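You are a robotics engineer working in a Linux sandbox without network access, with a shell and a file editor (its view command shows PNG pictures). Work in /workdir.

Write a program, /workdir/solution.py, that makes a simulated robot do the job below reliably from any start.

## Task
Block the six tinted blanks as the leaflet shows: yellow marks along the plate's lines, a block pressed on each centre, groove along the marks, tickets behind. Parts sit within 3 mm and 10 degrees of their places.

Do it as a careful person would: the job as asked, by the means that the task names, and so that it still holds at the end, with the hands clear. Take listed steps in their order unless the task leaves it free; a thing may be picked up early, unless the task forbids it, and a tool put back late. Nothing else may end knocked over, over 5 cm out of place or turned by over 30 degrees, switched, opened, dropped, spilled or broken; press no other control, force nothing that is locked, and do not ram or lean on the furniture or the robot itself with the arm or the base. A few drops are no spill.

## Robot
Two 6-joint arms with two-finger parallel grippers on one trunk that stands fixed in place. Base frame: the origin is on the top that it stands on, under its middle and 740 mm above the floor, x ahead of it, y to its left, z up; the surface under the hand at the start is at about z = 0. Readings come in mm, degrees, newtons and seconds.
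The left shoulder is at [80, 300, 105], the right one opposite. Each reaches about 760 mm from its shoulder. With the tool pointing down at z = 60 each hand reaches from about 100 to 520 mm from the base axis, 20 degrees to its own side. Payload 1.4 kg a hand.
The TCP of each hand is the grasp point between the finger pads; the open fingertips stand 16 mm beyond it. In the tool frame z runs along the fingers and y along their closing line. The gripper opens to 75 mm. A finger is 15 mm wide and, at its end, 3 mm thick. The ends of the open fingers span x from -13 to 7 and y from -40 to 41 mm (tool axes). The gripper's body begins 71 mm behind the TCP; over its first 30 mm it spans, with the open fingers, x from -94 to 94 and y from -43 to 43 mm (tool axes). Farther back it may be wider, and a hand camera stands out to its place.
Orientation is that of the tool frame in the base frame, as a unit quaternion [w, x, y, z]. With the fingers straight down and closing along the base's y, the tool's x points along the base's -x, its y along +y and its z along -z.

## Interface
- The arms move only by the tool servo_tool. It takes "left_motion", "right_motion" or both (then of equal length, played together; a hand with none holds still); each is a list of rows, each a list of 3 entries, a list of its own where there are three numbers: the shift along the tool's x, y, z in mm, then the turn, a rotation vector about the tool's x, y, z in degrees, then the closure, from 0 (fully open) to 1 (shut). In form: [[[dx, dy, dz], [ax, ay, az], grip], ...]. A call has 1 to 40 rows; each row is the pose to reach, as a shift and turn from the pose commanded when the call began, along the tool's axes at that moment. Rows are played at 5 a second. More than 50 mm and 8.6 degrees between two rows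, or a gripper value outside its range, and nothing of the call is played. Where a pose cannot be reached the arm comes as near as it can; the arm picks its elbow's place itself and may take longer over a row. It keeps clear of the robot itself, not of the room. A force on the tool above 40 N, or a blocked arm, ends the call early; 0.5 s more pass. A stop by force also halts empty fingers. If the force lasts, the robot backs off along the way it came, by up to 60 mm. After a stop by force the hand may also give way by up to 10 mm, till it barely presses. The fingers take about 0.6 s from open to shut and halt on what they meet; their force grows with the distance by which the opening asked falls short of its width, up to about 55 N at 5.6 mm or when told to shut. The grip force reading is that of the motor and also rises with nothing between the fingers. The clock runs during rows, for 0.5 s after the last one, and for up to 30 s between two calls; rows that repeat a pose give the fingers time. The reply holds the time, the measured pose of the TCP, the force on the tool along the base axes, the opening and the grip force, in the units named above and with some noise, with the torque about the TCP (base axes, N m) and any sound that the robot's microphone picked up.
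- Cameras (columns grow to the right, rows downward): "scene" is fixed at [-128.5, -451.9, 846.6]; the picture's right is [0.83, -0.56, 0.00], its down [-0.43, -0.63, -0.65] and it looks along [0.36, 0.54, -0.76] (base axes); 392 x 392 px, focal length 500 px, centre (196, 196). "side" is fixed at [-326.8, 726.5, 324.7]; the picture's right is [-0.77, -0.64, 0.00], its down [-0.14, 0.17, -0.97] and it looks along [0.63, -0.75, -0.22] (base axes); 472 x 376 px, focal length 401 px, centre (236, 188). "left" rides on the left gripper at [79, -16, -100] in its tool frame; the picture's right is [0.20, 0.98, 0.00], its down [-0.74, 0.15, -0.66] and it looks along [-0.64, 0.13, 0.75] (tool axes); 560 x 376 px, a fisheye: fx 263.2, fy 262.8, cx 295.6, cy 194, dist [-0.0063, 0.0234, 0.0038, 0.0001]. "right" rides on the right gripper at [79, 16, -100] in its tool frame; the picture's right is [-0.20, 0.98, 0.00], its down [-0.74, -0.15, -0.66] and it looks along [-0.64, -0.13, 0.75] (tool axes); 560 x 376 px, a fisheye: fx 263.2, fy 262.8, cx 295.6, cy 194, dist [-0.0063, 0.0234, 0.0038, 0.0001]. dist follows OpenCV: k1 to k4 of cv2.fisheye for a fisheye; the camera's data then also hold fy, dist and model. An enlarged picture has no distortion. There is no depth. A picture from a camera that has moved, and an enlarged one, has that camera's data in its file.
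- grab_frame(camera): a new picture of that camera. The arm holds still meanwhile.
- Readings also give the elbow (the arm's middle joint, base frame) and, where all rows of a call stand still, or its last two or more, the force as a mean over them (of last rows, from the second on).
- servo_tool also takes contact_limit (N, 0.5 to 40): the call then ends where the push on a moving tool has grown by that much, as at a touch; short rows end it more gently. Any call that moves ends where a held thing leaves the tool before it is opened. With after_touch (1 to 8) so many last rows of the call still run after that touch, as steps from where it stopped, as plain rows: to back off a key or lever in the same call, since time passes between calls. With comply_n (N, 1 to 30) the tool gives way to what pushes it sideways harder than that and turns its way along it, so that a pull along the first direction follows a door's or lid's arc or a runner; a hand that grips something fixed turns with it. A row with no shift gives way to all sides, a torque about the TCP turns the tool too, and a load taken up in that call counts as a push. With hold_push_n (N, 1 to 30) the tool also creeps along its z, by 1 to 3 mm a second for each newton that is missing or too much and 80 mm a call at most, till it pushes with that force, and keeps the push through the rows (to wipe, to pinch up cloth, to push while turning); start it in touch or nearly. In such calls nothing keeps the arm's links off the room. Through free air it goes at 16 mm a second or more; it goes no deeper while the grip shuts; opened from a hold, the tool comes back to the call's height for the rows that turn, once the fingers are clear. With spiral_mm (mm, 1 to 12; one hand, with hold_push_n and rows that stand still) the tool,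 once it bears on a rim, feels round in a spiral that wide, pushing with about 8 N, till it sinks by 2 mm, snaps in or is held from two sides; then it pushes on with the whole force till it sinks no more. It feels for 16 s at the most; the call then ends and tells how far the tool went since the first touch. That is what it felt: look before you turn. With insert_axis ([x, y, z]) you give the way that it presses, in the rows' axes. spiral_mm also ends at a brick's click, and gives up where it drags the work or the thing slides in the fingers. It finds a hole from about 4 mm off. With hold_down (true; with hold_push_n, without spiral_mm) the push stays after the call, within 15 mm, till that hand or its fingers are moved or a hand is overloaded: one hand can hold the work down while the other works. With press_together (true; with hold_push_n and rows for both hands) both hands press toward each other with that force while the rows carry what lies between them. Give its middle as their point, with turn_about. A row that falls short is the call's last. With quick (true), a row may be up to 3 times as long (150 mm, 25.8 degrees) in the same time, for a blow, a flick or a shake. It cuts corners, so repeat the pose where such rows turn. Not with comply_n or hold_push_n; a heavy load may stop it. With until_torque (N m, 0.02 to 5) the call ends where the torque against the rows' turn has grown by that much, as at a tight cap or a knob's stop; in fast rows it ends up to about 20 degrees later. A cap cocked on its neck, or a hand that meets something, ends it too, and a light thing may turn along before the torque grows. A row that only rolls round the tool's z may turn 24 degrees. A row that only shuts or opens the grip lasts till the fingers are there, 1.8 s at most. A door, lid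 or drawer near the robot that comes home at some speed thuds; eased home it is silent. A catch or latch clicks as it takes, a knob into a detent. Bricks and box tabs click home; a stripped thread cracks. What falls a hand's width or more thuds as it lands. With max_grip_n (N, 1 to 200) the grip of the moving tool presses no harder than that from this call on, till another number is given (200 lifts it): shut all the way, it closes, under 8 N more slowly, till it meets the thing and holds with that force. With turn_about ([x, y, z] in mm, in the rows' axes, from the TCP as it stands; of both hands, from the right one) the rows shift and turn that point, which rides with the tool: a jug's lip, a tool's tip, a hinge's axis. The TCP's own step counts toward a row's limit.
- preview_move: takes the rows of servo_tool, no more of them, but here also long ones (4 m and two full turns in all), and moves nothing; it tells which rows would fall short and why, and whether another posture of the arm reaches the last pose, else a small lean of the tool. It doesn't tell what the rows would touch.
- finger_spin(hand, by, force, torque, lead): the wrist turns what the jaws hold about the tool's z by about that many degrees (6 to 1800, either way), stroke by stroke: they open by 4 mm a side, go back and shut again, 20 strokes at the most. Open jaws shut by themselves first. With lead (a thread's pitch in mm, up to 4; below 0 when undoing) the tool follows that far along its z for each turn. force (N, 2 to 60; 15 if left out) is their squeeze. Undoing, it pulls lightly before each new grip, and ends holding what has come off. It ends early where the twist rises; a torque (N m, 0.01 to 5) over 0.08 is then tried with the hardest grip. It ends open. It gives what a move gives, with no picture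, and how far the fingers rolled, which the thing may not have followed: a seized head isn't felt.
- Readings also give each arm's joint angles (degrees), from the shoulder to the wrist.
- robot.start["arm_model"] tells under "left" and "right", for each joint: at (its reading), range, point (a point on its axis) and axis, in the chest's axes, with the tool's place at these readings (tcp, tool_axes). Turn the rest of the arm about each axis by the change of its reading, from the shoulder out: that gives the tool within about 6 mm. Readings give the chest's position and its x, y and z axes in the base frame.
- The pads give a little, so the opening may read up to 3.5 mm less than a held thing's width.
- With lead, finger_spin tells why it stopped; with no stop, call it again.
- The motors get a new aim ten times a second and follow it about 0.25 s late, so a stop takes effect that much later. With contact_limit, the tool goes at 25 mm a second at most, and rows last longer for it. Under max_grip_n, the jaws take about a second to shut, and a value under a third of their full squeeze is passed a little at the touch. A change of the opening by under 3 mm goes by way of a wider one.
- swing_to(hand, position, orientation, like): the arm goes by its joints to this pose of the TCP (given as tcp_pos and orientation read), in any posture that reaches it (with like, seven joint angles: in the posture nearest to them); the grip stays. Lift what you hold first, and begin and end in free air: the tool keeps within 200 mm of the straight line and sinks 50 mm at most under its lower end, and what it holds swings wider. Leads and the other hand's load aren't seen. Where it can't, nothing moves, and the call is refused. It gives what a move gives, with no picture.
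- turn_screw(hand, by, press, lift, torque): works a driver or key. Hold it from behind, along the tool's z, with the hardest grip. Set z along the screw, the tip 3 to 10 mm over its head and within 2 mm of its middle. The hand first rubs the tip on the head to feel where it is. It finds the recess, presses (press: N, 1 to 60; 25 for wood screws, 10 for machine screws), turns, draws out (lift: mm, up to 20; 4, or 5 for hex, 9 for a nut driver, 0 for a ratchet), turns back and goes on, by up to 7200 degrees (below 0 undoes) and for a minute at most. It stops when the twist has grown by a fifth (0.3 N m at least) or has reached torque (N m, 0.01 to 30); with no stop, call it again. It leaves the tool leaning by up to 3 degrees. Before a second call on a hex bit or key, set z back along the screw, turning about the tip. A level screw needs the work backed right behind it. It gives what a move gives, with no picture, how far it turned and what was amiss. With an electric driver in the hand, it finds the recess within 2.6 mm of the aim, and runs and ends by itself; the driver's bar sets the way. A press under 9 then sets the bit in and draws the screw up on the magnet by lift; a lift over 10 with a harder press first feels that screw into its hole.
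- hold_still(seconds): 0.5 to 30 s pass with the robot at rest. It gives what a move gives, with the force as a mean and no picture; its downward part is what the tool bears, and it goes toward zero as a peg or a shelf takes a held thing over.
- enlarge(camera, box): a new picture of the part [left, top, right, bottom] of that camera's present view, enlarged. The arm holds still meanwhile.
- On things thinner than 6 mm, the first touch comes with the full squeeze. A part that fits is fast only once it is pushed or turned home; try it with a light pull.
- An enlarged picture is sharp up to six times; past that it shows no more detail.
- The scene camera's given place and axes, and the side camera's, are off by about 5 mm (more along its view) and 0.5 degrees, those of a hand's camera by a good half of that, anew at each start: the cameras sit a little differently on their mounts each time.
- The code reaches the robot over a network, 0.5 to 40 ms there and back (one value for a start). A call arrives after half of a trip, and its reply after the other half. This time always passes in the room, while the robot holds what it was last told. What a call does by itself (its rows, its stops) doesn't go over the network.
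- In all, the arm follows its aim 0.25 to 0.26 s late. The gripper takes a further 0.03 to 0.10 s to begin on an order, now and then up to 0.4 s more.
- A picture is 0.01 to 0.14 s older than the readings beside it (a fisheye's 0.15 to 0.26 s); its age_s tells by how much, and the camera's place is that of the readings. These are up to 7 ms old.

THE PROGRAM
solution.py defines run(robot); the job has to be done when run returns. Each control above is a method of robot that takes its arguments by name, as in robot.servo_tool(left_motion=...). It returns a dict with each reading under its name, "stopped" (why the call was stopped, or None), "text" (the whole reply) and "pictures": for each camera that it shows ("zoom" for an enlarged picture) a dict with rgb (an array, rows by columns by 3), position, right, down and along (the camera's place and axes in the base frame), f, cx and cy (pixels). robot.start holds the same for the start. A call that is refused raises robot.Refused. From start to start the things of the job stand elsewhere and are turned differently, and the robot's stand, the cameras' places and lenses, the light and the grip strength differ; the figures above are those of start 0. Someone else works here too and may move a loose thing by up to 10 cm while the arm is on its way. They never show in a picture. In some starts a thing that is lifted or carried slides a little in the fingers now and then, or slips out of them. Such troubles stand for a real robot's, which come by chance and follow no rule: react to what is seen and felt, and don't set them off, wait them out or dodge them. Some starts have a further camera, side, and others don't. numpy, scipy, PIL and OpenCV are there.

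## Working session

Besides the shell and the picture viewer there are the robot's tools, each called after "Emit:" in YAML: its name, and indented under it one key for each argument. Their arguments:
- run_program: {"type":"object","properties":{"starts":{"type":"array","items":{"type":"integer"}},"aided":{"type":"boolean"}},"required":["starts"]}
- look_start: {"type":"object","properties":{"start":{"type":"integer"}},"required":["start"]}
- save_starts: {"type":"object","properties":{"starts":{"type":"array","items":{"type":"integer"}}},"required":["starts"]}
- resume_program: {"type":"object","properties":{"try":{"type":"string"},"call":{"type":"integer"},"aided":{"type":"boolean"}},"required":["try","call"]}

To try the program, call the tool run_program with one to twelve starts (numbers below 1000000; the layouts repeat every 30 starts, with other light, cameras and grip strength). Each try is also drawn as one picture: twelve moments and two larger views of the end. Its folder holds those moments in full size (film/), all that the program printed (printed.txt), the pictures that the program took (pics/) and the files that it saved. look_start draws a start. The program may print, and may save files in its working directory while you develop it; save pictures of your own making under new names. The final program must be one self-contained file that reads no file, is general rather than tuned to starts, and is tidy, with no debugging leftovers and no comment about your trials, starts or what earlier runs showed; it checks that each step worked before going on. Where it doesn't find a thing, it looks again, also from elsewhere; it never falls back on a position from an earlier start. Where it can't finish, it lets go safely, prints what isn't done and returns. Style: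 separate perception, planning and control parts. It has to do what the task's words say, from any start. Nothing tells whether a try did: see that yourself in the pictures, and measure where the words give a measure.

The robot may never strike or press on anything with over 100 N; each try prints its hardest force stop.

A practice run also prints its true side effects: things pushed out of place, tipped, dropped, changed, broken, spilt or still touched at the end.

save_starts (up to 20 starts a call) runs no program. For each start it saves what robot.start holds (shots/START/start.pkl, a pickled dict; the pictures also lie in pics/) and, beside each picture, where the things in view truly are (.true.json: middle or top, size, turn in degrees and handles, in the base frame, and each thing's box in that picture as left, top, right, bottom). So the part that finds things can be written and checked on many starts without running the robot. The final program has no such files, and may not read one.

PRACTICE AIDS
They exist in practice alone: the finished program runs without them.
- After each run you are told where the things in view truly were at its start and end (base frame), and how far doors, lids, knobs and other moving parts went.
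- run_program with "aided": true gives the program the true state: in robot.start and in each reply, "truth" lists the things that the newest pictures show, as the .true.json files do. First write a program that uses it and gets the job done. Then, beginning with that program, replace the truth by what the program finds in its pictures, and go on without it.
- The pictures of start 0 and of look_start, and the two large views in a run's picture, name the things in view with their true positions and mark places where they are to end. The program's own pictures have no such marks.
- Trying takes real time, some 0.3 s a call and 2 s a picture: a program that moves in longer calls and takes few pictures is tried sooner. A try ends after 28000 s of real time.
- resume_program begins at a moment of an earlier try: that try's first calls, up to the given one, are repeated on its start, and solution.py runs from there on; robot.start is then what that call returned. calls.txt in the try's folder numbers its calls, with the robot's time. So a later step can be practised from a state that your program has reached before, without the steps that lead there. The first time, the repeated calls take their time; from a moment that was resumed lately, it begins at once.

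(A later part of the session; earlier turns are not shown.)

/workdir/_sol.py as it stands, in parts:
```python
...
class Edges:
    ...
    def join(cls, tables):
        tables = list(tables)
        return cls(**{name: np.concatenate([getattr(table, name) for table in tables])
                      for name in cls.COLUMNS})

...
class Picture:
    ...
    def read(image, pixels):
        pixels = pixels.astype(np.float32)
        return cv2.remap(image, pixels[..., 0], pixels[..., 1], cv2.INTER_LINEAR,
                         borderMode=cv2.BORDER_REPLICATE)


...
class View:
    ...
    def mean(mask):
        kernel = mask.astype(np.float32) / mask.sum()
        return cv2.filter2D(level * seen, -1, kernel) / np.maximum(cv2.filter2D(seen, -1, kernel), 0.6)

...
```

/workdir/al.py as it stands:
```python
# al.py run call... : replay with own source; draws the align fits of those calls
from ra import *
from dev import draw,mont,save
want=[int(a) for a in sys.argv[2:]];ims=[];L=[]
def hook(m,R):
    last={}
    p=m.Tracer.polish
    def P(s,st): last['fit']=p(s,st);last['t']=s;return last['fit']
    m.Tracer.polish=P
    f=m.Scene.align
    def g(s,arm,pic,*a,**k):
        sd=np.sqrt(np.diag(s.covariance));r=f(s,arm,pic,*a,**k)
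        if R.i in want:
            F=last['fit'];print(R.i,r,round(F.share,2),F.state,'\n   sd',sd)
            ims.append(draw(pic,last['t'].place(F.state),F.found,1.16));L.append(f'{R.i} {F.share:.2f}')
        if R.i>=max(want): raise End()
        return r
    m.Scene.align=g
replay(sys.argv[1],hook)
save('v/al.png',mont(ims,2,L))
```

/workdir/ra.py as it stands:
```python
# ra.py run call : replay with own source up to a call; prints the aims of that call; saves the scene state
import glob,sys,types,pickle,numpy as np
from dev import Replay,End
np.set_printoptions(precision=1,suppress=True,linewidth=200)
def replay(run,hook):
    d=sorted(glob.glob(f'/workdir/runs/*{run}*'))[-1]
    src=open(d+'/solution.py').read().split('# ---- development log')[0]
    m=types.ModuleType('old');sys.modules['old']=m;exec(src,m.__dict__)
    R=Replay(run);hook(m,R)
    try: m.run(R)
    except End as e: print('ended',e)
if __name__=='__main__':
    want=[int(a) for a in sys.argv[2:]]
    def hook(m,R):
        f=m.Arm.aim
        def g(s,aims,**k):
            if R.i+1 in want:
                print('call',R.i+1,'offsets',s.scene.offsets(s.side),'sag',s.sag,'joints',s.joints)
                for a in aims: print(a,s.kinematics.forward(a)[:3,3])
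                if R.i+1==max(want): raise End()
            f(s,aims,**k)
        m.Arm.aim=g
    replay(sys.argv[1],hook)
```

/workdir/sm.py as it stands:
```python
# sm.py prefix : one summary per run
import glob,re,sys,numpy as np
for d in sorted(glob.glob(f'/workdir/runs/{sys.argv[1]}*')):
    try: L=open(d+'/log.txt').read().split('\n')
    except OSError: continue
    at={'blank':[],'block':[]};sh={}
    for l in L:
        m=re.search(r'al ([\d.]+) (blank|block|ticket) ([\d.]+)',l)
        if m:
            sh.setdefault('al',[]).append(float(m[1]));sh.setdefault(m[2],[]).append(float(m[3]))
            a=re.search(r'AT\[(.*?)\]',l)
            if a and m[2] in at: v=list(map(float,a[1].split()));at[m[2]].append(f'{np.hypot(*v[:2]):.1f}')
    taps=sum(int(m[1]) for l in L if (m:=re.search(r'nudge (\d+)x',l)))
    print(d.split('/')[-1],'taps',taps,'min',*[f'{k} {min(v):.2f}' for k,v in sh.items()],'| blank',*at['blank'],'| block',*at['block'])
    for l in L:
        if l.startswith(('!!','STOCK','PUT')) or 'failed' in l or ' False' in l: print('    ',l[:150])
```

```bash
cd /workdir && python3 sm.py 025 | cut -c1-170 | grep -v "anchor.*False" | head -70; head -30 runs/025_start109/log.txt | grep -v " id "
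```

```text
025_start104 taps 87 min al 0.65 blank 0.80 block 0.71 ticket 0.80 | blank 1.1 1.1 0.3 1.0 0.8 0.7 1.0 3.1 0.2 | block 0.4 1.2 2.1 1.1 1.3 1.3
     STOCK #28 ['ticket'] []
     !! setback #121 the left arm stopped: left hand out of reach, approached as far as the arm can
     PUT BACK #121
     STOCK #146 ['blank'] [215 305 286 568]
     !! setback #196 the left arm stopped: left hand out of reach, approached as far as the arm can
     PUT BACK #196
     STOCK #217 ['blank'] [213 304 262 185]
     !! setback #312 the left arm stopped: left hand out of reach, approached as far as the arm can
     PUT BACK #312
     STOCK #336 ['blank'] [213 307 262 185]
025_start106 taps 36 min al 0.67 blank 0.83 block 0.72 ticket 0.61 | blank 1.2 0.8 1.0 1.1 0.7 0.7 | block 0.3 1.1 0.9 0.7 0.6 0.7
025_start108 taps 77 min al 0.69 blank 0.82 block 0.73 ticket 0.67 | blank 0.6 2.3 0.8 0.7 0.6 0.9 | block 0.1 0.2 0.9 1.2 1.1 0.7
     STOCK #28 ['ticket'] []
025_start109 taps 0 min | blank | block
       #21 align failed al 0.44
       #23 align failed al 0.46
       #25 align failed al 0.40
       #27 align failed al 0.40
       #29 align failed al 0.43
       #33 align failed al 0.42
       #35 align failed al 0.48
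       #39 align failed al 0.41
       #56 align failed al 0.58
       #61 align failed al 0.44
       #78 align failed al 0.44
       #80 align failed al 0.48
       #82 align failed al 0.38
       #84 align failed al 0.48
       #86 align failed al 0.40
       #90 align failed al 0.51
       #92 align failed al 0.48
       #96 align failed al 0.44
       #113 align failed al 0.63
       #118 align failed al 0.54
       #135 align failed al 0.47
       #137 align failed al 0.46
       #139 align failed al 0.58
       #141 align failed al 0.43
       #143 align failed al 0.42
       #147 align failed al 0.48
       #149 align failed al 0.46
       #153 align failed al 0.40
       #162 align failed al 0.46
       #170 align failed al 0.63
       #175 align failed al 0.42
025_start110 taps 102 min al 0.70 blank 0.78 block 0.80 ticket 0.74 | blank 1.1 1.0 1.4 0.8 0.9 1.0 | block 0.1 0.2 1.2 1.6 1.0 0.5
025_start111 taps 70 min al 0.65 blank 0.84 block 0.76 ticket 0.71 | blank 0.9 0.8 1.4 1.0 0.7 1.1 | block 0.6 0.7 0.6 0.1 0.4 1.9
025_start112 taps 78 min al 0.66 blank 0.81 block 0.68 ticket 0.70 | blank 1.8 0.9 0.5 0.6 0.4 0.2 | block 0.1 0.7 0.5 4.9 0.6 0.7
     !! REVIEW #419 ['the block on the back grey blank']
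     STOCK #419 ['block', 'ticket'] []
     !! REVIEW #460 ['the block on the back grey blank']
     STOCK #460 ['block', 'ticket'] []
     !! REVIEW #479 ['the block on the back grey blank']
     STOCK #479 ['block', 'ticket'] []
025_start113 taps 49 min al 0.70 blank 0.78 block 0.74 ticket 0.73 | blank 1.1 1.4 0.8 0.9 0.7 0.2 | block 1.2 0.6 0.5 0.2 1.1 0.4
025_start115 taps 63 min al 0.66 blank 0.85 block 0.80 ticket 0.70 | blank 1.1 1.0 0.7 1.1 0.9 0.3 | block 0.7 1.7 0.9 0.5 0.9 1.1
025_start117 taps 110 min al 0.68 blank 0.73 block 0.60 ticket 0.78 | blank 1.4 1.2 0.7 0.3 0.6 0.4 | block 0.6 1.1 0.3 0.7 0.5 0.8
025_start119 taps 57 min al 0.64 blank 0.85 block 0.77 ticket 0.83 | blank 0.4 1.3 0.6 0.4 1.1 0.9 | block 0.4 0.9 0.6 0.5 0.3 0.7
025_start98 taps 50 min al 0.63 blank 0.85 block 0.75 ticket 0.93 | blank 1.1 0.6 0.9 0.7 1.0 0.1 | block 0.2 0.6 0.2 0.8 0.5 0.2
     !! REVIEW #474 ['the brown ticket']
     STOCK #474 ['ticket'] []
     !! REVIEW #521 ['the brown ticket']
     STOCK #521 ['ticket'] []
     !! REVIEW #543 ['the brown ticket']
     STOCK #543 ['ticket'] []
     !! REVIEW #556 ['the brown ticket']
     STOCK #556 ['ticket'] []
cal left True [4.9 0.3 -7.0 0.0 -0.0 -0.1] 0.95
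anchor #5 plate True al 0.82 [347 92 0] [353.6 87.3 1.3]
anchor #7 left board True al 0.74 [324 283 -3] [325.9 281.9 -4.3]
cal right True [0.8 -2.9 3.8 -0.1 -0.1 -0.1] 0.99
  #21 align failed al 0.44
anchor #21 right board False al 0.44 [380 -124 0] [0.0 0.0 0.0]
  #23 align failed al 0.46
anchor #23 right board False al 0.46 [379 -121 0] [0.0 0.0 0.0]
  #25 align failed al 0.40
anchor #25 right board False al 0.40 [380 -124 0] [0.0 0.0 0.0]
  #27 align failed al 0.40
anchor #27 right board False al 0.40 [379 -123 0] [0.0 0.0 0.0]
  #29 align failed al 0.43
anchor #29 right board False al 0.43 [380 -122 0] [0.0 0.0 0.0]
  #33 align failed al 0.42
anchor #33 right board False al 0.42 [375 -122 0] [0.0 0.0 0.0]
  #35 align failed al 0.48
anchor #35 right board False al 0.48 [372 -113 3] [0.0 0.0 0.0]
  #39 align failed al 0.41
anchor #39 right board False al 0.41 [384 -123 0] [0.0 0.0 0.0]
  #56 align failed al 0.58
```

```bash
cd /workdir && python3 al.py 025_start109 21 23 33 56 | cut -c1-260
```

```text
21 False 0.44 [ 354.2   85.3    0.3  327.3  276.9   -3.7  371.8 -135.4    0.7   -0.2    0.    -0.2   -1.2    0.2   -2.    -4.8   -3.6   -0.1    0.1   -0.3    0.3    0.5   -0.2    1.5    1.4   -0.5    5.3    3.9
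    2.9   -0.1    0.2] 
   sd [ 5.5  4.2  1.3  4.1  4.1  1.3 11.7 11.8  3.9  1.2  0.7  1.2  1.1  0.6  0.8  4.2  6.8  4.2  0.4  0.5  1.2  1.2  1.2  2.1  2.1  3.2  9.1  8.5  7.3  0.5  0.9]
23 False 0.46 [ 356.6   91.2    1.8  331.1  278.8   -3.8  385.2 -135.     1.3   -0.5   -0.    -0.1   -1.2    0.3   -1.9   -4.    -4.5   -0.3    0.    -0.3    1.    -0.2   -0.3    1.2    2.9   -1.3    2.6    3.8
    0.5   -0.1   -0.2] 
   sd [ 5.5  4.2  1.3  4.1  4.1  1.3 12.9 14.5  4.   1.2  0.7  1.2  1.1  0.6  0.8  4.2  6.8  4.2  0.4  0.5  1.2  1.2  1.2  2.1  2.   3.1  9.1  8.4  7.3  0.5  0.9]
33 False 0.42 [ 349.3   86.     0.5  333.1  283.    -3.8  362.4 -128.     1.2   -0.1    0.    -0.2   -1.2    0.2   -2.    -4.4   -2.1   -0.2    0.    -0.3    0.3    0.5    0.6    0.5    0.3   -1.2    3.    -1.4
   -1.7   -0.1   -0.1] 
   sd [ 5.5  4.2  1.3  4.1  4.1  1.3 12.4 14.9  3.9  1.2  0.7  1.2  1.1  0.6  0.8  4.2  6.8  4.2  0.4  0.5  1.4  1.3  1.4  2.4  2.1  3.2 10.4  8.3  7.3  0.5  0.9]
56 False 0.58 [352.2  83.5  -0.2 325.9 280.6  -4.4 337.9 434.1  -4.5   0.    0.3  -0.4  -0.8  -0.1  -1.9  -4.9  -1.4  -0.1   0.1  -0.4   0.    0.    0.    0.    0.    0.    0.    0.    0.    0.    0. ] 
   sd [ 5.5  4.1  1.2  4.1  4.1  1.2 10.7  9.9  2.8  1.4  1.1  1.4  1.3  1.   1.1  4.1  6.8  4.2  0.4  0.5  1.8  1.7  1.8  3.3  2.7  3.7 13.2  8.8  7.3  0.5  0.9]
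ended 
```

View /workdir/v/al.png

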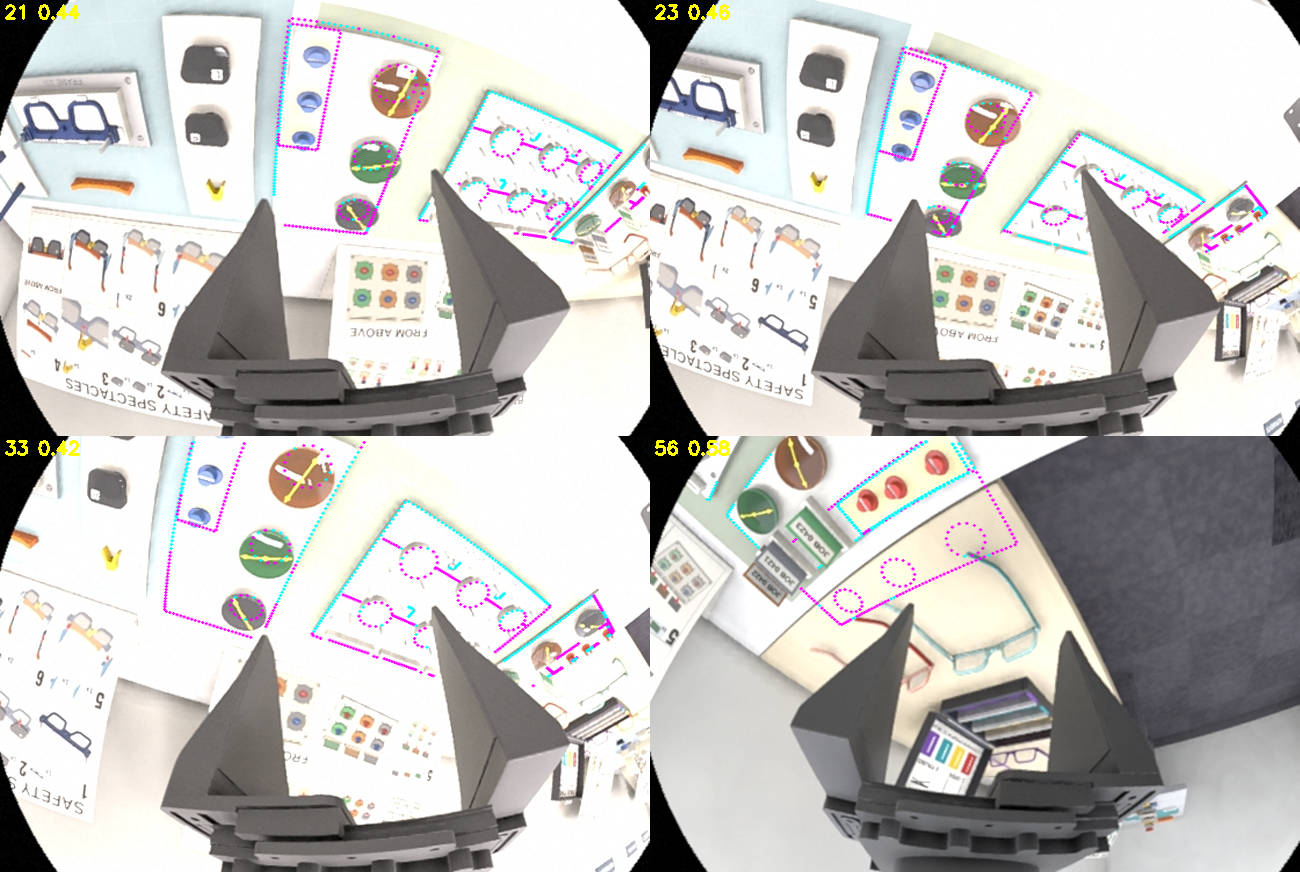

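```bash
cd /workdir && ls shots | wc -l; python3 - <<'EOF'
import glob,cv2,numpy as np
R=[]
for d in sorted(glob.glob('shots/*'))+sorted(glob.glob('runs/02[045]*')):
    r=[]
    for c in ('left','right'):
        im=cv2.imread(f'{d}/pics/000_{c}.png')
        if im is None: continue
        g=im.min(-1);R.append(((g>=250).mean().round(2),int(np.percentile(g,85)),d.split('/')[-1],c))
R.sort(reverse=True);print(len(R));print([(float(a),b,c,d) for a,b,c,d in R[:14]]);print(np.percentile([r[1] for r in R],[0,5,25,50,75,90,95,100]))
for d in ('runs/025_start109',):
    for f in sorted(glob.glob(d+'/pics/*'),key=lambda f:int(f.split('/')[-1].split('_')[0]))[:60]:
        if f.endswith('png'): g=cv2.imread(f).min(-1);print(f.split('/')[-1][:-4],(g>=250).mean().round(2),end='; ')
EOF
```

```text
30
124
[(0.38, 255, '025_start109', 'right'), (0.06, 228, '025_start109', 'left'), (0.01, 183, '024_start100', 'right'), (0.0, 210, '020_start64', 'right'), (0.0, 204, '6', 'left'), (0.0, 203, '8', 'left'), (0.0, 199, '024_start105', 'right'), (0.0, 196, '025_start119', 'left'), (0.0, 195, '025_start112', 'left'), (0.0, 192, '21', 'right'), (0.0, 190, '3', 'left'), (0.0, 190, '12', 'right'), (0.0, 187, '024_start91', 'right'), (0.0, 187, '020_start73', 'right')]
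[122.   132.3  146.75 161.5  177.25 186.7  195.85 255.  ]
000_scene 0.05; 000_left 0.06; 000_right 0.38; 000_side 0.0; 001_scene 0.05; 005_left 0.13; 006_zoom 0.1; 008_left 0.1; 009_left 0.05; 010_zoom 0.02; 011_zoom 0.0; 012_zoom 0.02; 013_zoom 0.26; 015_zoom 0.13; 016_zoom 0.0; 017_zoom 0.12; 018_zoom 0.17; 019_zoom 0.17; 023_right 0.39; 024_zoom 0.35; 026_right 0.44; 029_right 0.43; 031_right 0.55; 034_right 0.48; 036_right 0.45; 039_right 0.55; 041_right 0.44; 044_right 0.42; 046_right 0.46; 052_left 0.02; 
```

Emit:
save_starts:
  starts: [5000,5001,5002,5003,5004,5005,5006,5007,5008,5009,5010,5011,5012,5013,5014,5015,5016,5017,5018,5019]

```text
shots/5000: start.pkl, pics/000_scene.true.json, pics/000_right.true.json, pics/000_left.true.json, pics/000_side.true.json
shots/5001: start.pkl, pics/000_scene.true.json, pics/000_right.true.json, pics/000_left.true.json, pics/000_side.true.json
shots/5002: start.pkl, pics/000_scene.true.json, pics/000_right.true.json, pics/000_left.true.json, pics/000_side.true.json
shots/5003: start.pkl, pics/000_scene.true.json, pics/000_right.true.json, pics/000_left.true.json, pics/000_side.true.json
shots/5004: start.pkl, pics/000_scene.true.json, pics/000_right.true.json, pics/000_left.true.json, pics/000_side.true.json
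shots/5005: start.pkl, pics/000_scene.true.json, pics/000_right.true.json, pics/000_left.true.json, pics/000_side.true.json
shots/5006: start.pkl, pics/000_scene.true.json, pics/000_right.true.json, pics/000_left.true.json, pics/000_side.true.json
shots/5007: start.pkl, pics/000_scene.true.json, pics/000_right.true.json, pics/000_left.true.json, pics/000_side.true.json
shots/5008: start.pkl, pics/000_scene.true.json, pics/000_right.true.json, pics/000_left.true.json, pics/000_side.true.json
shots/5009: start.pkl, pics/000_scene.true.json, pics/000_right.true.json, pics/000_left.true.json, pics/000_side.true.json
shots/5010: start.pkl, pics/000_scene.true.json, pics/000_right.true.json, pics/000_left.true.json, pics/000_side.true.json
shots/5011: start.pkl, pics/000_scene.true.json, pics/000_right.true.json, pics/000_left.true.json, pics/000_side.true.json
shots/5012: start.pkl, pics/000_scene.true.json, pics/000_right.true.json, pics/000_left.true.json, pics/000_side.true.json
shots/5013: start.pkl, pics/000_scene.true.json, pics/000_right.true.json, pics/000_left.true.json, pics/000_side.true.json
shots/5014: start.pkl, pics/000_scene.true.json, pics/000_right.true.json, pics/000_left.true.json, pics/000_side.true.json
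shots/5015: start.pkl, pics/000_scene.true.json, pics/000_right.true.json, pics/000_left.true.json, pics/000_side.true.json
shots/5016: start.pkl, pics/000_scene.true.json, pics/000_right.true.json, pics/000_left.true.json, pics/000_side.true.json
shots/5017: start.pkl, pics/000_scene.true.json, pics/000_right.true.json, pics/000_left.true.json, pics/000_side.true.json
shots/5018: start.pkl, pics/000_scene.true.json, pics/000_right.true.json, pics/000_left.true.json, pics/000_side.true.json
shots/5019: start.pkl, pics/000_scene.true.json, pics/000_right.true.json, pics/000_left.true.json, pics/000_side.true.json
```

Emit:
save_starts:
  starts: [5020,5021,5022,5023,5024,5025,5026,5027,5028,5029,5030,5031,5032,5033,5034,5035,5036,5037,5038,5039]

```text
shots/5020: start.pkl, pics/000_scene.true.json, pics/000_right.true.json, pics/000_left.true.json, pics/000_side.true.json
shots/5021: start.pkl, pics/000_scene.true.json, pics/000_right.true.json, pics/000_left.true.json, pics/000_side.true.json
shots/5022: start.pkl, pics/000_scene.true.json, pics/000_right.true.json, pics/000_left.true.json, pics/000_side.true.json
shots/5023: start.pkl, pics/000_scene.true.json, pics/000_right.true.json, pics/000_left.true.json, pics/000_side.true.json
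shots/5024: start.pkl, pics/000_scene.true.json, pics/000_right.true.json, pics/000_left.true.json, pics/000_side.true.json
shots/5025: start.pkl, pics/000_scene.true.json, pics/000_right.true.json, pics/000_left.true.json, pics/000_side.true.json
shots/5026: start.pkl, pics/000_scene.true.json, pics/000_right.true.json, pics/000_left.true.json, pics/000_side.true.json
shots/5027: start.pkl, pics/000_scene.true.json, pics/000_right.true.json, pics/000_left.true.json, pics/000_side.true.json
shots/5028: start.pkl, pics/000_scene.true.json, pics/000_right.true.json, pics/000_left.true.json, pics/000_side.true.json
shots/5029: start.pkl, pics/000_scene.true.json, pics/000_right.true.json, pics/000_left.true.json, pics/000_side.true.json
shots/5030: start.pkl, pics/000_scene.true.json, pics/000_right.true.json, pics/000_left.true.json, pics/000_side.true.json
shots/5031: start.pkl, pics/000_scene.true.json, pics/000_right.true.json, pics/000_left.true.json, pics/000_side.true.json
shots/5032: start.pkl, pics/000_scene.true.json, pics/000_right.true.json, pics/000_left.true.json, pics/000_side.true.json
shots/5033: start.pkl, pics/000_scene.true.json, pics/000_right.true.json, pics/000_left.true.json, pics/000_side.true.json
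shots/5034: start.pkl, pics/000_scene.true.json, pics/000_right.true.json, pics/000_left.true.json, pics/000_side.true.json
shots/5035: start.pkl, pics/000_scene.true.json, pics/000_right.true.json, pics/000_left.true.json, pics/000_side.true.json
shots/5036: start.pkl, pics/000_scene.true.json, pics/000_right.true.json, pics/000_left.true.json, pics/000_side.true.json
shots/5037: start.pkl, pics/000_scene.true.json, pics/000_right.true.json, pics/000_left.true.json, pics/000_side.true.json
shots/5038: start.pkl, pics/000_scene.true.json, pics/000_right.true.json, pics/000_left.true.json, pics/000_side.true.json
shots/5039: start.pkl, pics/000_scene.true.json, pics/000_right.true.json, pics/000_left.true.json, pics/000_side.true.json
```

Emit:
save_starts:
  starts: [5040,5041,5042,5043,5044,5045,5046,5047,5048,5049,5050,5051,5052,5053,5054,5055,5056,5057,5058,5059]

```text
shots/5040: start.pkl, pics/000_scene.true.json, pics/000_right.true.json, pics/000_left.true.json, pics/000_side.true.json
shots/5041: start.pkl, pics/000_scene.true.json, pics/000_right.true.json, pics/000_left.true.json, pics/000_side.true.json
shots/5042: start.pkl, pics/000_scene.true.json, pics/000_right.true.json, pics/000_left.true.json, pics/000_side.true.json
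shots/5043: start.pkl, pics/000_scene.true.json, pics/000_right.true.json, pics/000_left.true.json, pics/000_side.true.json
shots/5044: start.pkl, pics/000_scene.true.json, pics/000_right.true.json, pics/000_left.true.json, pics/000_side.true.json
shots/5045: start.pkl, pics/000_scene.true.json, pics/000_right.true.json, pics/000_left.true.json, pics/000_side.true.json
shots/5046: start.pkl, pics/000_scene.true.json, pics/000_right.true.json, pics/000_left.true.json, pics/000_side.true.json
shots/5047: start.pkl, pics/000_scene.true.json, pics/000_right.true.json, pics/000_left.true.json, pics/000_side.true.json
shots/5048: start.pkl, pics/000_scene.true.json, pics/000_right.true.json, pics/000_left.true.json, pics/000_side.true.json
shots/5049: start.pkl, pics/000_scene.true.json, pics/000_right.true.json, pics/000_left.true.json, pics/000_side.true.json
shots/5050: start.pkl, pics/000_scene.true.json, pics/000_right.true.json, pics/000_left.true.json, pics/000_side.true.json
shots/5051: start.pkl, pics/000_scene.true.json, pics/000_right.true.json, pics/000_left.true.json, pics/000_side.true.json
shots/5052: start.pkl, pics/000_scene.true.json, pics/000_right.true.json, pics/000_left.true.json, pics/000_side.true.json
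shots/5053: start.pkl, pics/000_scene.true.json, pics/000_right.true.json, pics/000_left.true.json, pics/000_side.true.json
shots/5054: start.pkl, pics/000_scene.true.json, pics/000_right.true.json, pics/000_left.true.json, pics/000_side.true.json
shots/5055: start.pkl, pics/000_scene.true.json, pics/000_right.true.json, pics/000_left.true.json, pics/000_side.true.json
shots/5056: start.pkl, pics/000_scene.true.json, pics/000_right.true.json, pics/000_left.true.json, pics/000_side.true.json
shots/5057: start.pkl, pics/000_scene.true.json, pics/000_right.true.json, pics/000_left.true.json, pics/000_side.true.json
shots/5058: start.pkl, pics/000_scene.true.json, pics/000_right.true.json, pics/000_left.true.json, pics/000_side.true.json
shots/5059: start.pkl, pics/000_scene.true.json, pics/000_right.true.json, pics/000_left.true.json, pics/000_side.true.json
```

Emit:
save_starts:
  starts: [5060,5061,5062,5063,5064,5065,5066,5067,5068,5069,5070,5071,5072,5073,5074,5075,5076,5077,5078,5079]

```text
shots/5060: start.pkl, pics/000_scene.true.json, pics/000_right.true.json, pics/000_left.true.json, pics/000_side.true.json
shots/5061: start.pkl, pics/000_scene.true.json, pics/000_right.true.json, pics/000_left.true.json, pics/000_side.true.json
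shots/5062: start.pkl, pics/000_scene.true.json, pics/000_right.true.json, pics/000_left.true.json, pics/000_side.true.json
shots/5063: start.pkl, pics/000_scene.true.json, pics/000_right.true.json, pics/000_left.true.json, pics/000_side.true.json
shots/5064: start.pkl, pics/000_scene.true.json, pics/000_right.true.json, pics/000_left.true.json, pics/000_side.true.json
shots/5065: start.pkl, pics/000_scene.true.json, pics/000_right.true.json, pics/000_left.true.json, pics/000_side.true.json
shots/5066: start.pkl, pics/000_scene.true.json, pics/000_right.true.json, pics/000_left.true.json, pics/000_side.true.json
shots/5067: start.pkl, pics/000_scene.true.json, pics/000_right.true.json, pics/000_left.true.json, pics/000_side.true.json
shots/5068: start.pkl, pics/000_scene.true.json, pics/000_right.true.json, pics/000_left.true.json, pics/000_side.true.json
shots/5069: start.pkl, pics/000_scene.true.json, pics/000_right.true.json, pics/000_left.true.json, pics/000_side.true.json
shots/5070: start.pkl, pics/000_scene.true.json, pics/000_right.true.json, pics/000_left.true.json, pics/000_side.true.json
shots/5071: start.pkl, pics/000_scene.true.json, pics/000_right.true.json, pics/000_left.true.json, pics/000_side.true.json
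shots/5072: start.pkl, pics/000_scene.true.json, pics/000_right.true.json, pics/000_left.true.json, pics/000_side.true.json
shots/5073: start.pkl, pics/000_scene.true.json, pics/000_right.true.json, pics/000_left.true.json, pics/000_side.true.json
shots/5074: start.pkl, pics/000_scene.true.json, pics/000_right.true.json, pics/000_left.true.json, pics/000_side.true.json
shots/5075: start.pkl, pics/000_scene.true.json, pics/000_right.true.json, pics/000_left.true.json, pics/000_side.true.json
shots/5076: start.pkl, pics/000_scene.true.json, pics/000_right.true.json, pics/000_left.true.json, pics/000_side.true.json
shots/5077: start.pkl, pics/000_scene.true.json, pics/000_right.true.json, pics/000_left.true.json, pics/000_side.true.json
shots/5078: start.pkl, pics/000_scene.true.json, pics/000_right.true.json, pics/000_left.true.json, pics/000_side.true.json
shots/5079: start.pkl, pics/000_scene.true.json, pics/000_right.true.json, pics/000_left.true.json, pics/000_side.true.json
```

```bash
cd /workdir && python3 - <<'EOF'
import glob,cv2,numpy as np
R=[]
for d in sorted(glob.glob('shots/*'))+sorted(glob.glob('runs/02[045]*')):
    for c in ('left','right'):
        im=cv2.imread(f'{d}/pics/000_{c}.png')
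        if im is None: continue
        g=im.min(-1);R.append((int(np.percentile(g,85)),float((g>=250).mean().round(2)),d.split('/')[-1],c))
R.sort(reverse=True);print(len(R));print(R[:16]);print(R[-8:]);print(np.percentile([r[0] for r in R],[0,5,25,50,75,90,95,100]))
EOF
```

```text
284
[(255, 0.38, '025_start109', 'right'), (244, 0.14, '5026', 'left'), (228, 0.06, '025_start109', 'left'), (224, 0.04, '5001', 'right'), (222, 0.03, '5057', 'left'), (221, 0.02, '5020', 'left'), (210, 0.0, '020_start64', 'right'), (208, 0.0, '5076', 'left'), (204, 0.0, '6', 'left'), (203, 0.0, '8', 'left'), (202, 0.0, '5012', 'right'), (199, 0.0, '024_start105', 'right'), (196, 0.0, '025_start119', 'left'), (195, 0.0, '5074', 'right'), (195, 0.0, '025_start112', 'left'), (193, 0.0, '5033', 'right')]
[(127, 0.0, '025_start111', 'left'), (126, 0.0, '5010', 'right'), (124, 0.0, '024_start99', 'left'), (123, 0.0, '5064', 'right'), (123, 0.0, '5019', 'left'), (122, 0.0, '025_start113', 'right'), (122, 0.0, '024_start107', 'right'), (117, 0.0, '5067', 'right')]
[117.  134.  149.  162.  177.  188.  194.7 255. ]
```

```bash
cd /workdir && python3 - <<'EOF'
import re
for run,key in (('025_start112',None),):
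    L=open(f'runs/{run}/log.txt').read().split('\n')
    idx=[i for i,l in enumerate(L) if ' block ' in l and 'AT[' in l]
    i=idx[3];j=max(k for k in range(i) if L[k].startswith('PICK'))
    print('\n'.join(x[:150] for x in L[j:i+2]))
L=open('runs/025_start104/log.txt').read().split('\n')
idx=[i for i,l in enumerate(L) if ' block ' in l and 'AT[' in l]
i=idx[2];j=max(k for k in range(i) if L[k].startswith('PICK'))
print('\n'.join(x[:150] for x in L[j:i+2]))
print('\n'.join(L[-17:]))
EOF
```

```text
PICK #306 blue block left lean 5 cost 2.2 [183 -211 9] sag [-0.0 -0.0 -0.1 -0.1 -0.1 0.1] fr [0.2 0.8 0.5 0.7 0.4 0.3]
   #310 al 0.75 block 0.87 hand[5.0 -1.6 25.0 0.4 0.3 1.4]
   #314 al 0.80 block 0.70 hand[-1.3 -0.2 -0.1 -0.2 0.0 0.9]
   #318 al 0.78 block 0.69 w13.5 held[-3.3 0.7 13.8]
   #321 al 0.89 block 1.00 miss[-1.0 -2.2 30.9 -0.2 0.1 -0.4] F[0 0 1]
    poise [16 25 88 65 84 45]
   #324 al 0.85 block 0.92 miss[-1.2 -2.4 12.3 -2.1 0.5 -0.3] F[4 -1 0]
  #326 push 24 [0.4 -0.3 19.6]
  #327 push 28 [-1.9 0.5 24.1]
   #333 al 0.87 block 0.68 d[-2.5 4.2 -0.2 -2.7 0.7 0.5] AT[-2.5 4.2 0.5]
PICK #333 blue block left lean 20 cost 3.0 [228 -204 9] sag [0.0 -0.0 -0.1 0.0 -0.0 0.1] fr [0.2 0.9 0.5 0.7 0.4 0.3]
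PICK #437 red block left lean 0 cost 0.9 [187 640 9] sag [0.3 0.0 -1.2 0.7 -0.0 -0.3] fr [0.2 0.5 0.6 0.7 0.5 0.2]
   #440 al 0.66 block 0.89 hand[-0.4 0.4 23.3 0.1 -0.3 2.6]
   #443 al 0.65 block 0.93 hand[-0.8 0.3 -0.1 -0.0 -0.0 0.5]
   #447 al 0.66 block 1.00 w13.3 held[0.1 0.1 11.8]
   #451 al 0.92 block 1.00 miss[4.6 1.2 35.3 0.4 -1.4 0.5] F[-0 1 1]
    poise [17 -35 142 63 91 -72]
   #454 al 0.91 block 1.00 miss[4.7 9.2 15.1 6.6 -2.2 -0.8] F[1 0 2]
    nudge 8x [0.6 1.9 0.5] -> [0.2 0.4 -0.3]
   #464 al 0.92 block 1.00 miss[2.7 8.1 15.1 6.5 -1.4 0.5] F[-2 1 -1]
  #466 push 24 [-0.4 0.5 18.1]
  #467 push 29 [-1.4 0.7 24.0]
   #473 al 0.91 block 0.94 d[1.9 0.8 0.1 -2.6 1.1 0.6] AT[1.9 0.8 0.5]
PICK #473 blue block left lean 0 cost 0.9 [221 99 9] sag [0.2 0.1 -0.8 0.8 -0.0 -0.5] fr [0.2 0.6 0.8 0.7 0.5 0.3]
END #691 [] 
  grey blank plate [-40.1 79.2 22.0 89.6] 
  brown blank plate [-40.3 -0.6 22.0 89.6] 
  red block plate [-40.6 79.8 30.0 89.5] 
  red block plate [-39.7 -0.3 30.0 89.4] 
  red block plate [-39.0 -82.3 30.0 -89.6] 
  green ticket plate [100.0 -80.0 10.0 -90.0] 
  grey ticket plate [100.0 80.0 10.0 -90.0] 
  brown blank plate [39.1 0.6 22.0 89.7] 
  grey blank plate [39.6 80.1 22.0 90.0] 
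  blue block plate [39.4 80.6 30.0 89.6] 
  blue block plate [39.3 -0.4 30.0 89.1] 
  blue block plate [37.5 -80.2 30.0 -90.5] 
  brown ticket plate [100.0 0.0 10.0 -90.0] 
  green blank plate [38.9 -80.3 22.0 -91.1] 
  green blank plate [-39.9 -79.7 22.0 -90.2]
```

```bash
cd /workdir && ls && wc -l src/*.py && cat src/40_plan.py
```

```text
_sol.py
ac.py
al.py
am.py
am2.py
at.py
b1.py
b2.py
b3.py
b4.py
b5.py
ba.py
ba2.pkl
ba2.py
ba3.pkl
ba3.py
ba4.py
build.sh
c1.py
c2.py
c3.py
c4.py
c5.py
c6.py
c7.py
cam.py
camlib.py
dev.py
devlog.py
devwrap.py
dv.pkl
dv.py
dv2.py
ed.py
ends.py
find1.py
g1.py
g2.py
g3.py
h1.py
h2.py
j1.py
j2.py
j3.py
j4.py
j5.py
j6.py
kin.py
kinlib.py
lint.py
mk1.py
mont.py
pics
plates.pkl
plot.py
q1.py
q2.py
q3.py
q4.py
q5.py
q6.py
ra.py
ra2.py
ra3.py
reach.py
rp.py
rp2.py
runs
shots
show.py
sm.py
smoke.py
solution.py
src
src_020
src_024
start0
t1.py
t2.py
t3.py
t4.py
t5.py
t6.py
t7.py
t8.py
tab.py
tx.py
v
views.pkl
x1.py
x2.py
x3.py
xlib.py
zs.py
  223 src/10_geometry.py
   85 src/20_edges.py
  156 src/22_models.py
  193 src/30_trace.py
  237 src/32_scene.py
  142 src/34_spot.py
  186 src/36_eyes.py
  152 src/40_plan.py
  189 src/50_control.py
  163 src/60_handle.py
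  246 src/70_job.py
 1972 total


# ======================================================================================
# Planning
# ======================================================================================

JOINT_ROOM = 3.0          # degrees to keep from the joints' ends


def upright(point, heading, lean):
    """A hand at a point, fingers down, then leaning by so much toward a heading."""
    return shift(*point) @ turn(Z, heading) @ turn(Y, -lean) @ DOWN


def raised(arm, pose, height):
    """The posture over a pose at a height, leaning outward as far as the reach demands."""
    x, y, _ = pose[:3, 3]
    sideways = turn(Z, arm.kinematics.azimuth((x, y)))[:3, 1]
    options = [shift(x, y, height) @ turn(sideways, -lean) @ shift(*-pose[:3, 3]) @ pose
               for lean in range(0, 46, 2)]
    postures, room = arm.solve(options)
    return postures[np.argmax(np.minimum(room, JOINT_ROOM - 1))]


def route(arm, goal):
    """Postures from where the arm is to a pose, by way of a height that clears the bench."""
    start, load = arm.pose, arm.load
    safe = 135.0 if load and load.kind == "ticket" else 100.0
    if distance(start, goal) < 12 and np.linalg.norm(untwist(inverse(start) @ goal)[3:]) < 10:
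        safe = max(start[2, 3], goal[2, 3])

    def column(pose):
        heights = np.linspace(pose[2, 3], max(safe, pose[2, 3]), 2 + int(max(0, safe - pose[2, 3]) / 20))
        return [raised(arm, pose, height) for height in heights]

    up, down = column(start)[1:], column(goal)[::-1]
    across = np.linspace(up[-1], down[0], 2 + int(np.abs(down[0] - up[-1]).max() / 12))[1:-1]
    across = [posture if pose[2, 3] > safe - 3 else raised(arm, pose, safe)
              for posture, pose in zip(across, arm.forward(across))]
    return up + across + down


def viewpoint(arm, point, away, swing=0.0):
    """A pose from which the camera sees a point clear of the fingers, or None."""
    heading = arm.kinematics.azimuth(point) + swing
    sight = arm.mount[:3, 3] + away * unit([-0.45, 0.12 * arm.sign, 1])
    poses = [upright(point, heading, lean) @ shift(*-sight) for lean in range(0, 41, 4)]
    room = arm.solve(poses)[1]
    return next((pose for pose, free in zip(poses, room) if free > JOINT_ROOM and pose[2, 3] > 95), None)


def parking(arm, work_y):
    """A drawn-in pose clear of the other hand's work, and no farther out, where a wall may be."""
    base = arm.kinematics.base
    outward = np.clip(arm.sign * (work_y - base[1]) + 300, 0, 160)
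    heading = arm.sign * np.degrees(np.arcsin(outward / 190))
    return upright(carry(flat(*base[:2], heading), (190, 0, 150)), heading, 0)


@dataclass
class Handling:
    """How a kind of part is held. Heights are over the part's underside."""

    width: float             # between the pads
    opening: float           # of the fingers, to go round it
    squeeze: float           # newtons
    contact: float           # height of the middle of the pads' touch
    tips: float              # height of the fingertips
    slack: float             # by how much the grasp may be off, sideways or in height
    bend: float              # of the elbow, below which it gets hard to set the part down exactly
    headings: tuple          # of the hand about the part, each with its cost
    offsets: tuple = (0,)    # along the part's x


HANDLING = {
    "blank": Handling(55.0, 67.0, 30.0, 2.7, -6.0, 2.8, 65, tuple(
        (quarter + skew, abs(skew) / 8) for quarter in range(0, 360, 90) for skew in (0, -8, 8))),
    "block": Handling(15.0, 28.0, 55.0, 10.0, 5.3, 2.2, 80, tuple((heading, 0) for heading in range(0, 360, 15))),
    "ticket": Handling(1.1, 14.0, 30.0, 41.0, 32.0, 2.5, 75, ((0, 0), (180, 0)), (0, -10, 10, -20, 20)),
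}
HOVER = 25.0


@dataclass
class Plan:
    cost: float
    arm: object
    grip: np.ndarray         # the hand in the part's frame
    flip: np.ndarray         # the part in its place's frame


@lru_cache(maxsize=None)
def grips(kind):
    """The ways to hold a kind of part: the hand's poses in the part's frame, and their costs."""
    how, poses, costs = HANDLING[kind], [], []
    for (heading, cost), offset, lean in itertools.product(how.headings, how.offsets, range(-15, 36, 5)):
        across = lean / 15 if kind == "block" else -1.0
        sine, cosine = np.sin(np.radians(lean)), np.cos(np.radians(lean))
        corner = max((7 - across) * sine, (-5 - across) * sine)
        along = FINGER_END - (how.contact - how.tips - corner) / cosine
        poses.append(upright((offset, 0, how.contact), heading, lean) @ shift(-across, 0, -along))
        costs.append(cost + abs(offset) / 10 + (lean / (14 if lean > 0 else 7)) ** 2)
    return np.array(poses), np.array(costs)


def reach_costs(arm, poses, bend=45):
    """What it costs an arm to work at each pose and to hover over it; infinite out of reach."""
    postures, room = arm.solve(poses)
    room = np.minimum(room, arm.solve(shift(z=HOVER) @ poses)[1])
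    stretch = np.maximum(0, bend - postures[:, Kinematics.ELBOW]) / 15
    return np.where(room > JOINT_ROOM, np.maximum(0, 8 - room) / 4 + stretch ** 2, np.inf)


def crowding_cost(pose, opening, obstacles):
    """What it costs to have a hand at a pose among the obstacles; infinite if they touch."""
    gap = np.inf
    for solid in hand_solids(opening) + [CAMERA_BRACKET]:
        solid = solid.at(pose)
        low, high = solid.wire.min(axis=0) - 10, solid.wire.max(axis=0) + 10
        for other in obstacles:
            if (other.wire.max(axis=0) > low).all() and (other.wire.min(axis=0) < high).all():
                gap = min(gap, solid.gap(other))
    return np.maximum(0, 8 - gap) ** 2 / 8 if gap > 1.5 else np.inf


def repeat_costs(poses, failed):
    """What it costs to have the hand turned as it was in the tries that failed."""
    return sum(3.0 * (np.einsum("nij,ij->n", poses[:, :3, :3], pose[:3, :3]) > 2.8) for pose in failed)


def plan_transfer(scene, part, goal, arms, ignore, failed):
    """The cheapest way to take a part from where it is to a goal, or None."""
    source, how = scene.pose(part), HANDLING[part.kind]
    poses, costs = grips(part.kind)
    costs = costs + repeat_costs(source @ poses, failed)
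    flips = [np.eye(4)] if part.kind == "ticket" else [np.eye(4), turn(Z, 180)]
    options = []
    for arm in arms:
        picking = costs + reach_costs(arm, source @ poses) + (0 if arm.side == "left" else 1)
        usable = np.isfinite(picking)
        for flip in flips if usable.any() else ():
            total = picking[usable] + reach_costs(arm, goal @ flip @ poses[usable], how.bend)
            options += [Plan(cost, arm, grip, flip) for cost, grip in zip(total, poses[usable])]
    obstacles, best = scene.obstacles(but=(part, *ignore)), None
    for plan in sorted(options, key=lambda plan: plan.cost):
        if plan.cost >= (best.cost if best else np.inf):
            break
        for pose in (source, goal @ plan.flip):
            plan.cost += crowding_cost(pose @ plan.grip, how.opening, obstacles)
        if plan.cost < (best.cost if best else np.inf):
            best = plan
    return best
```

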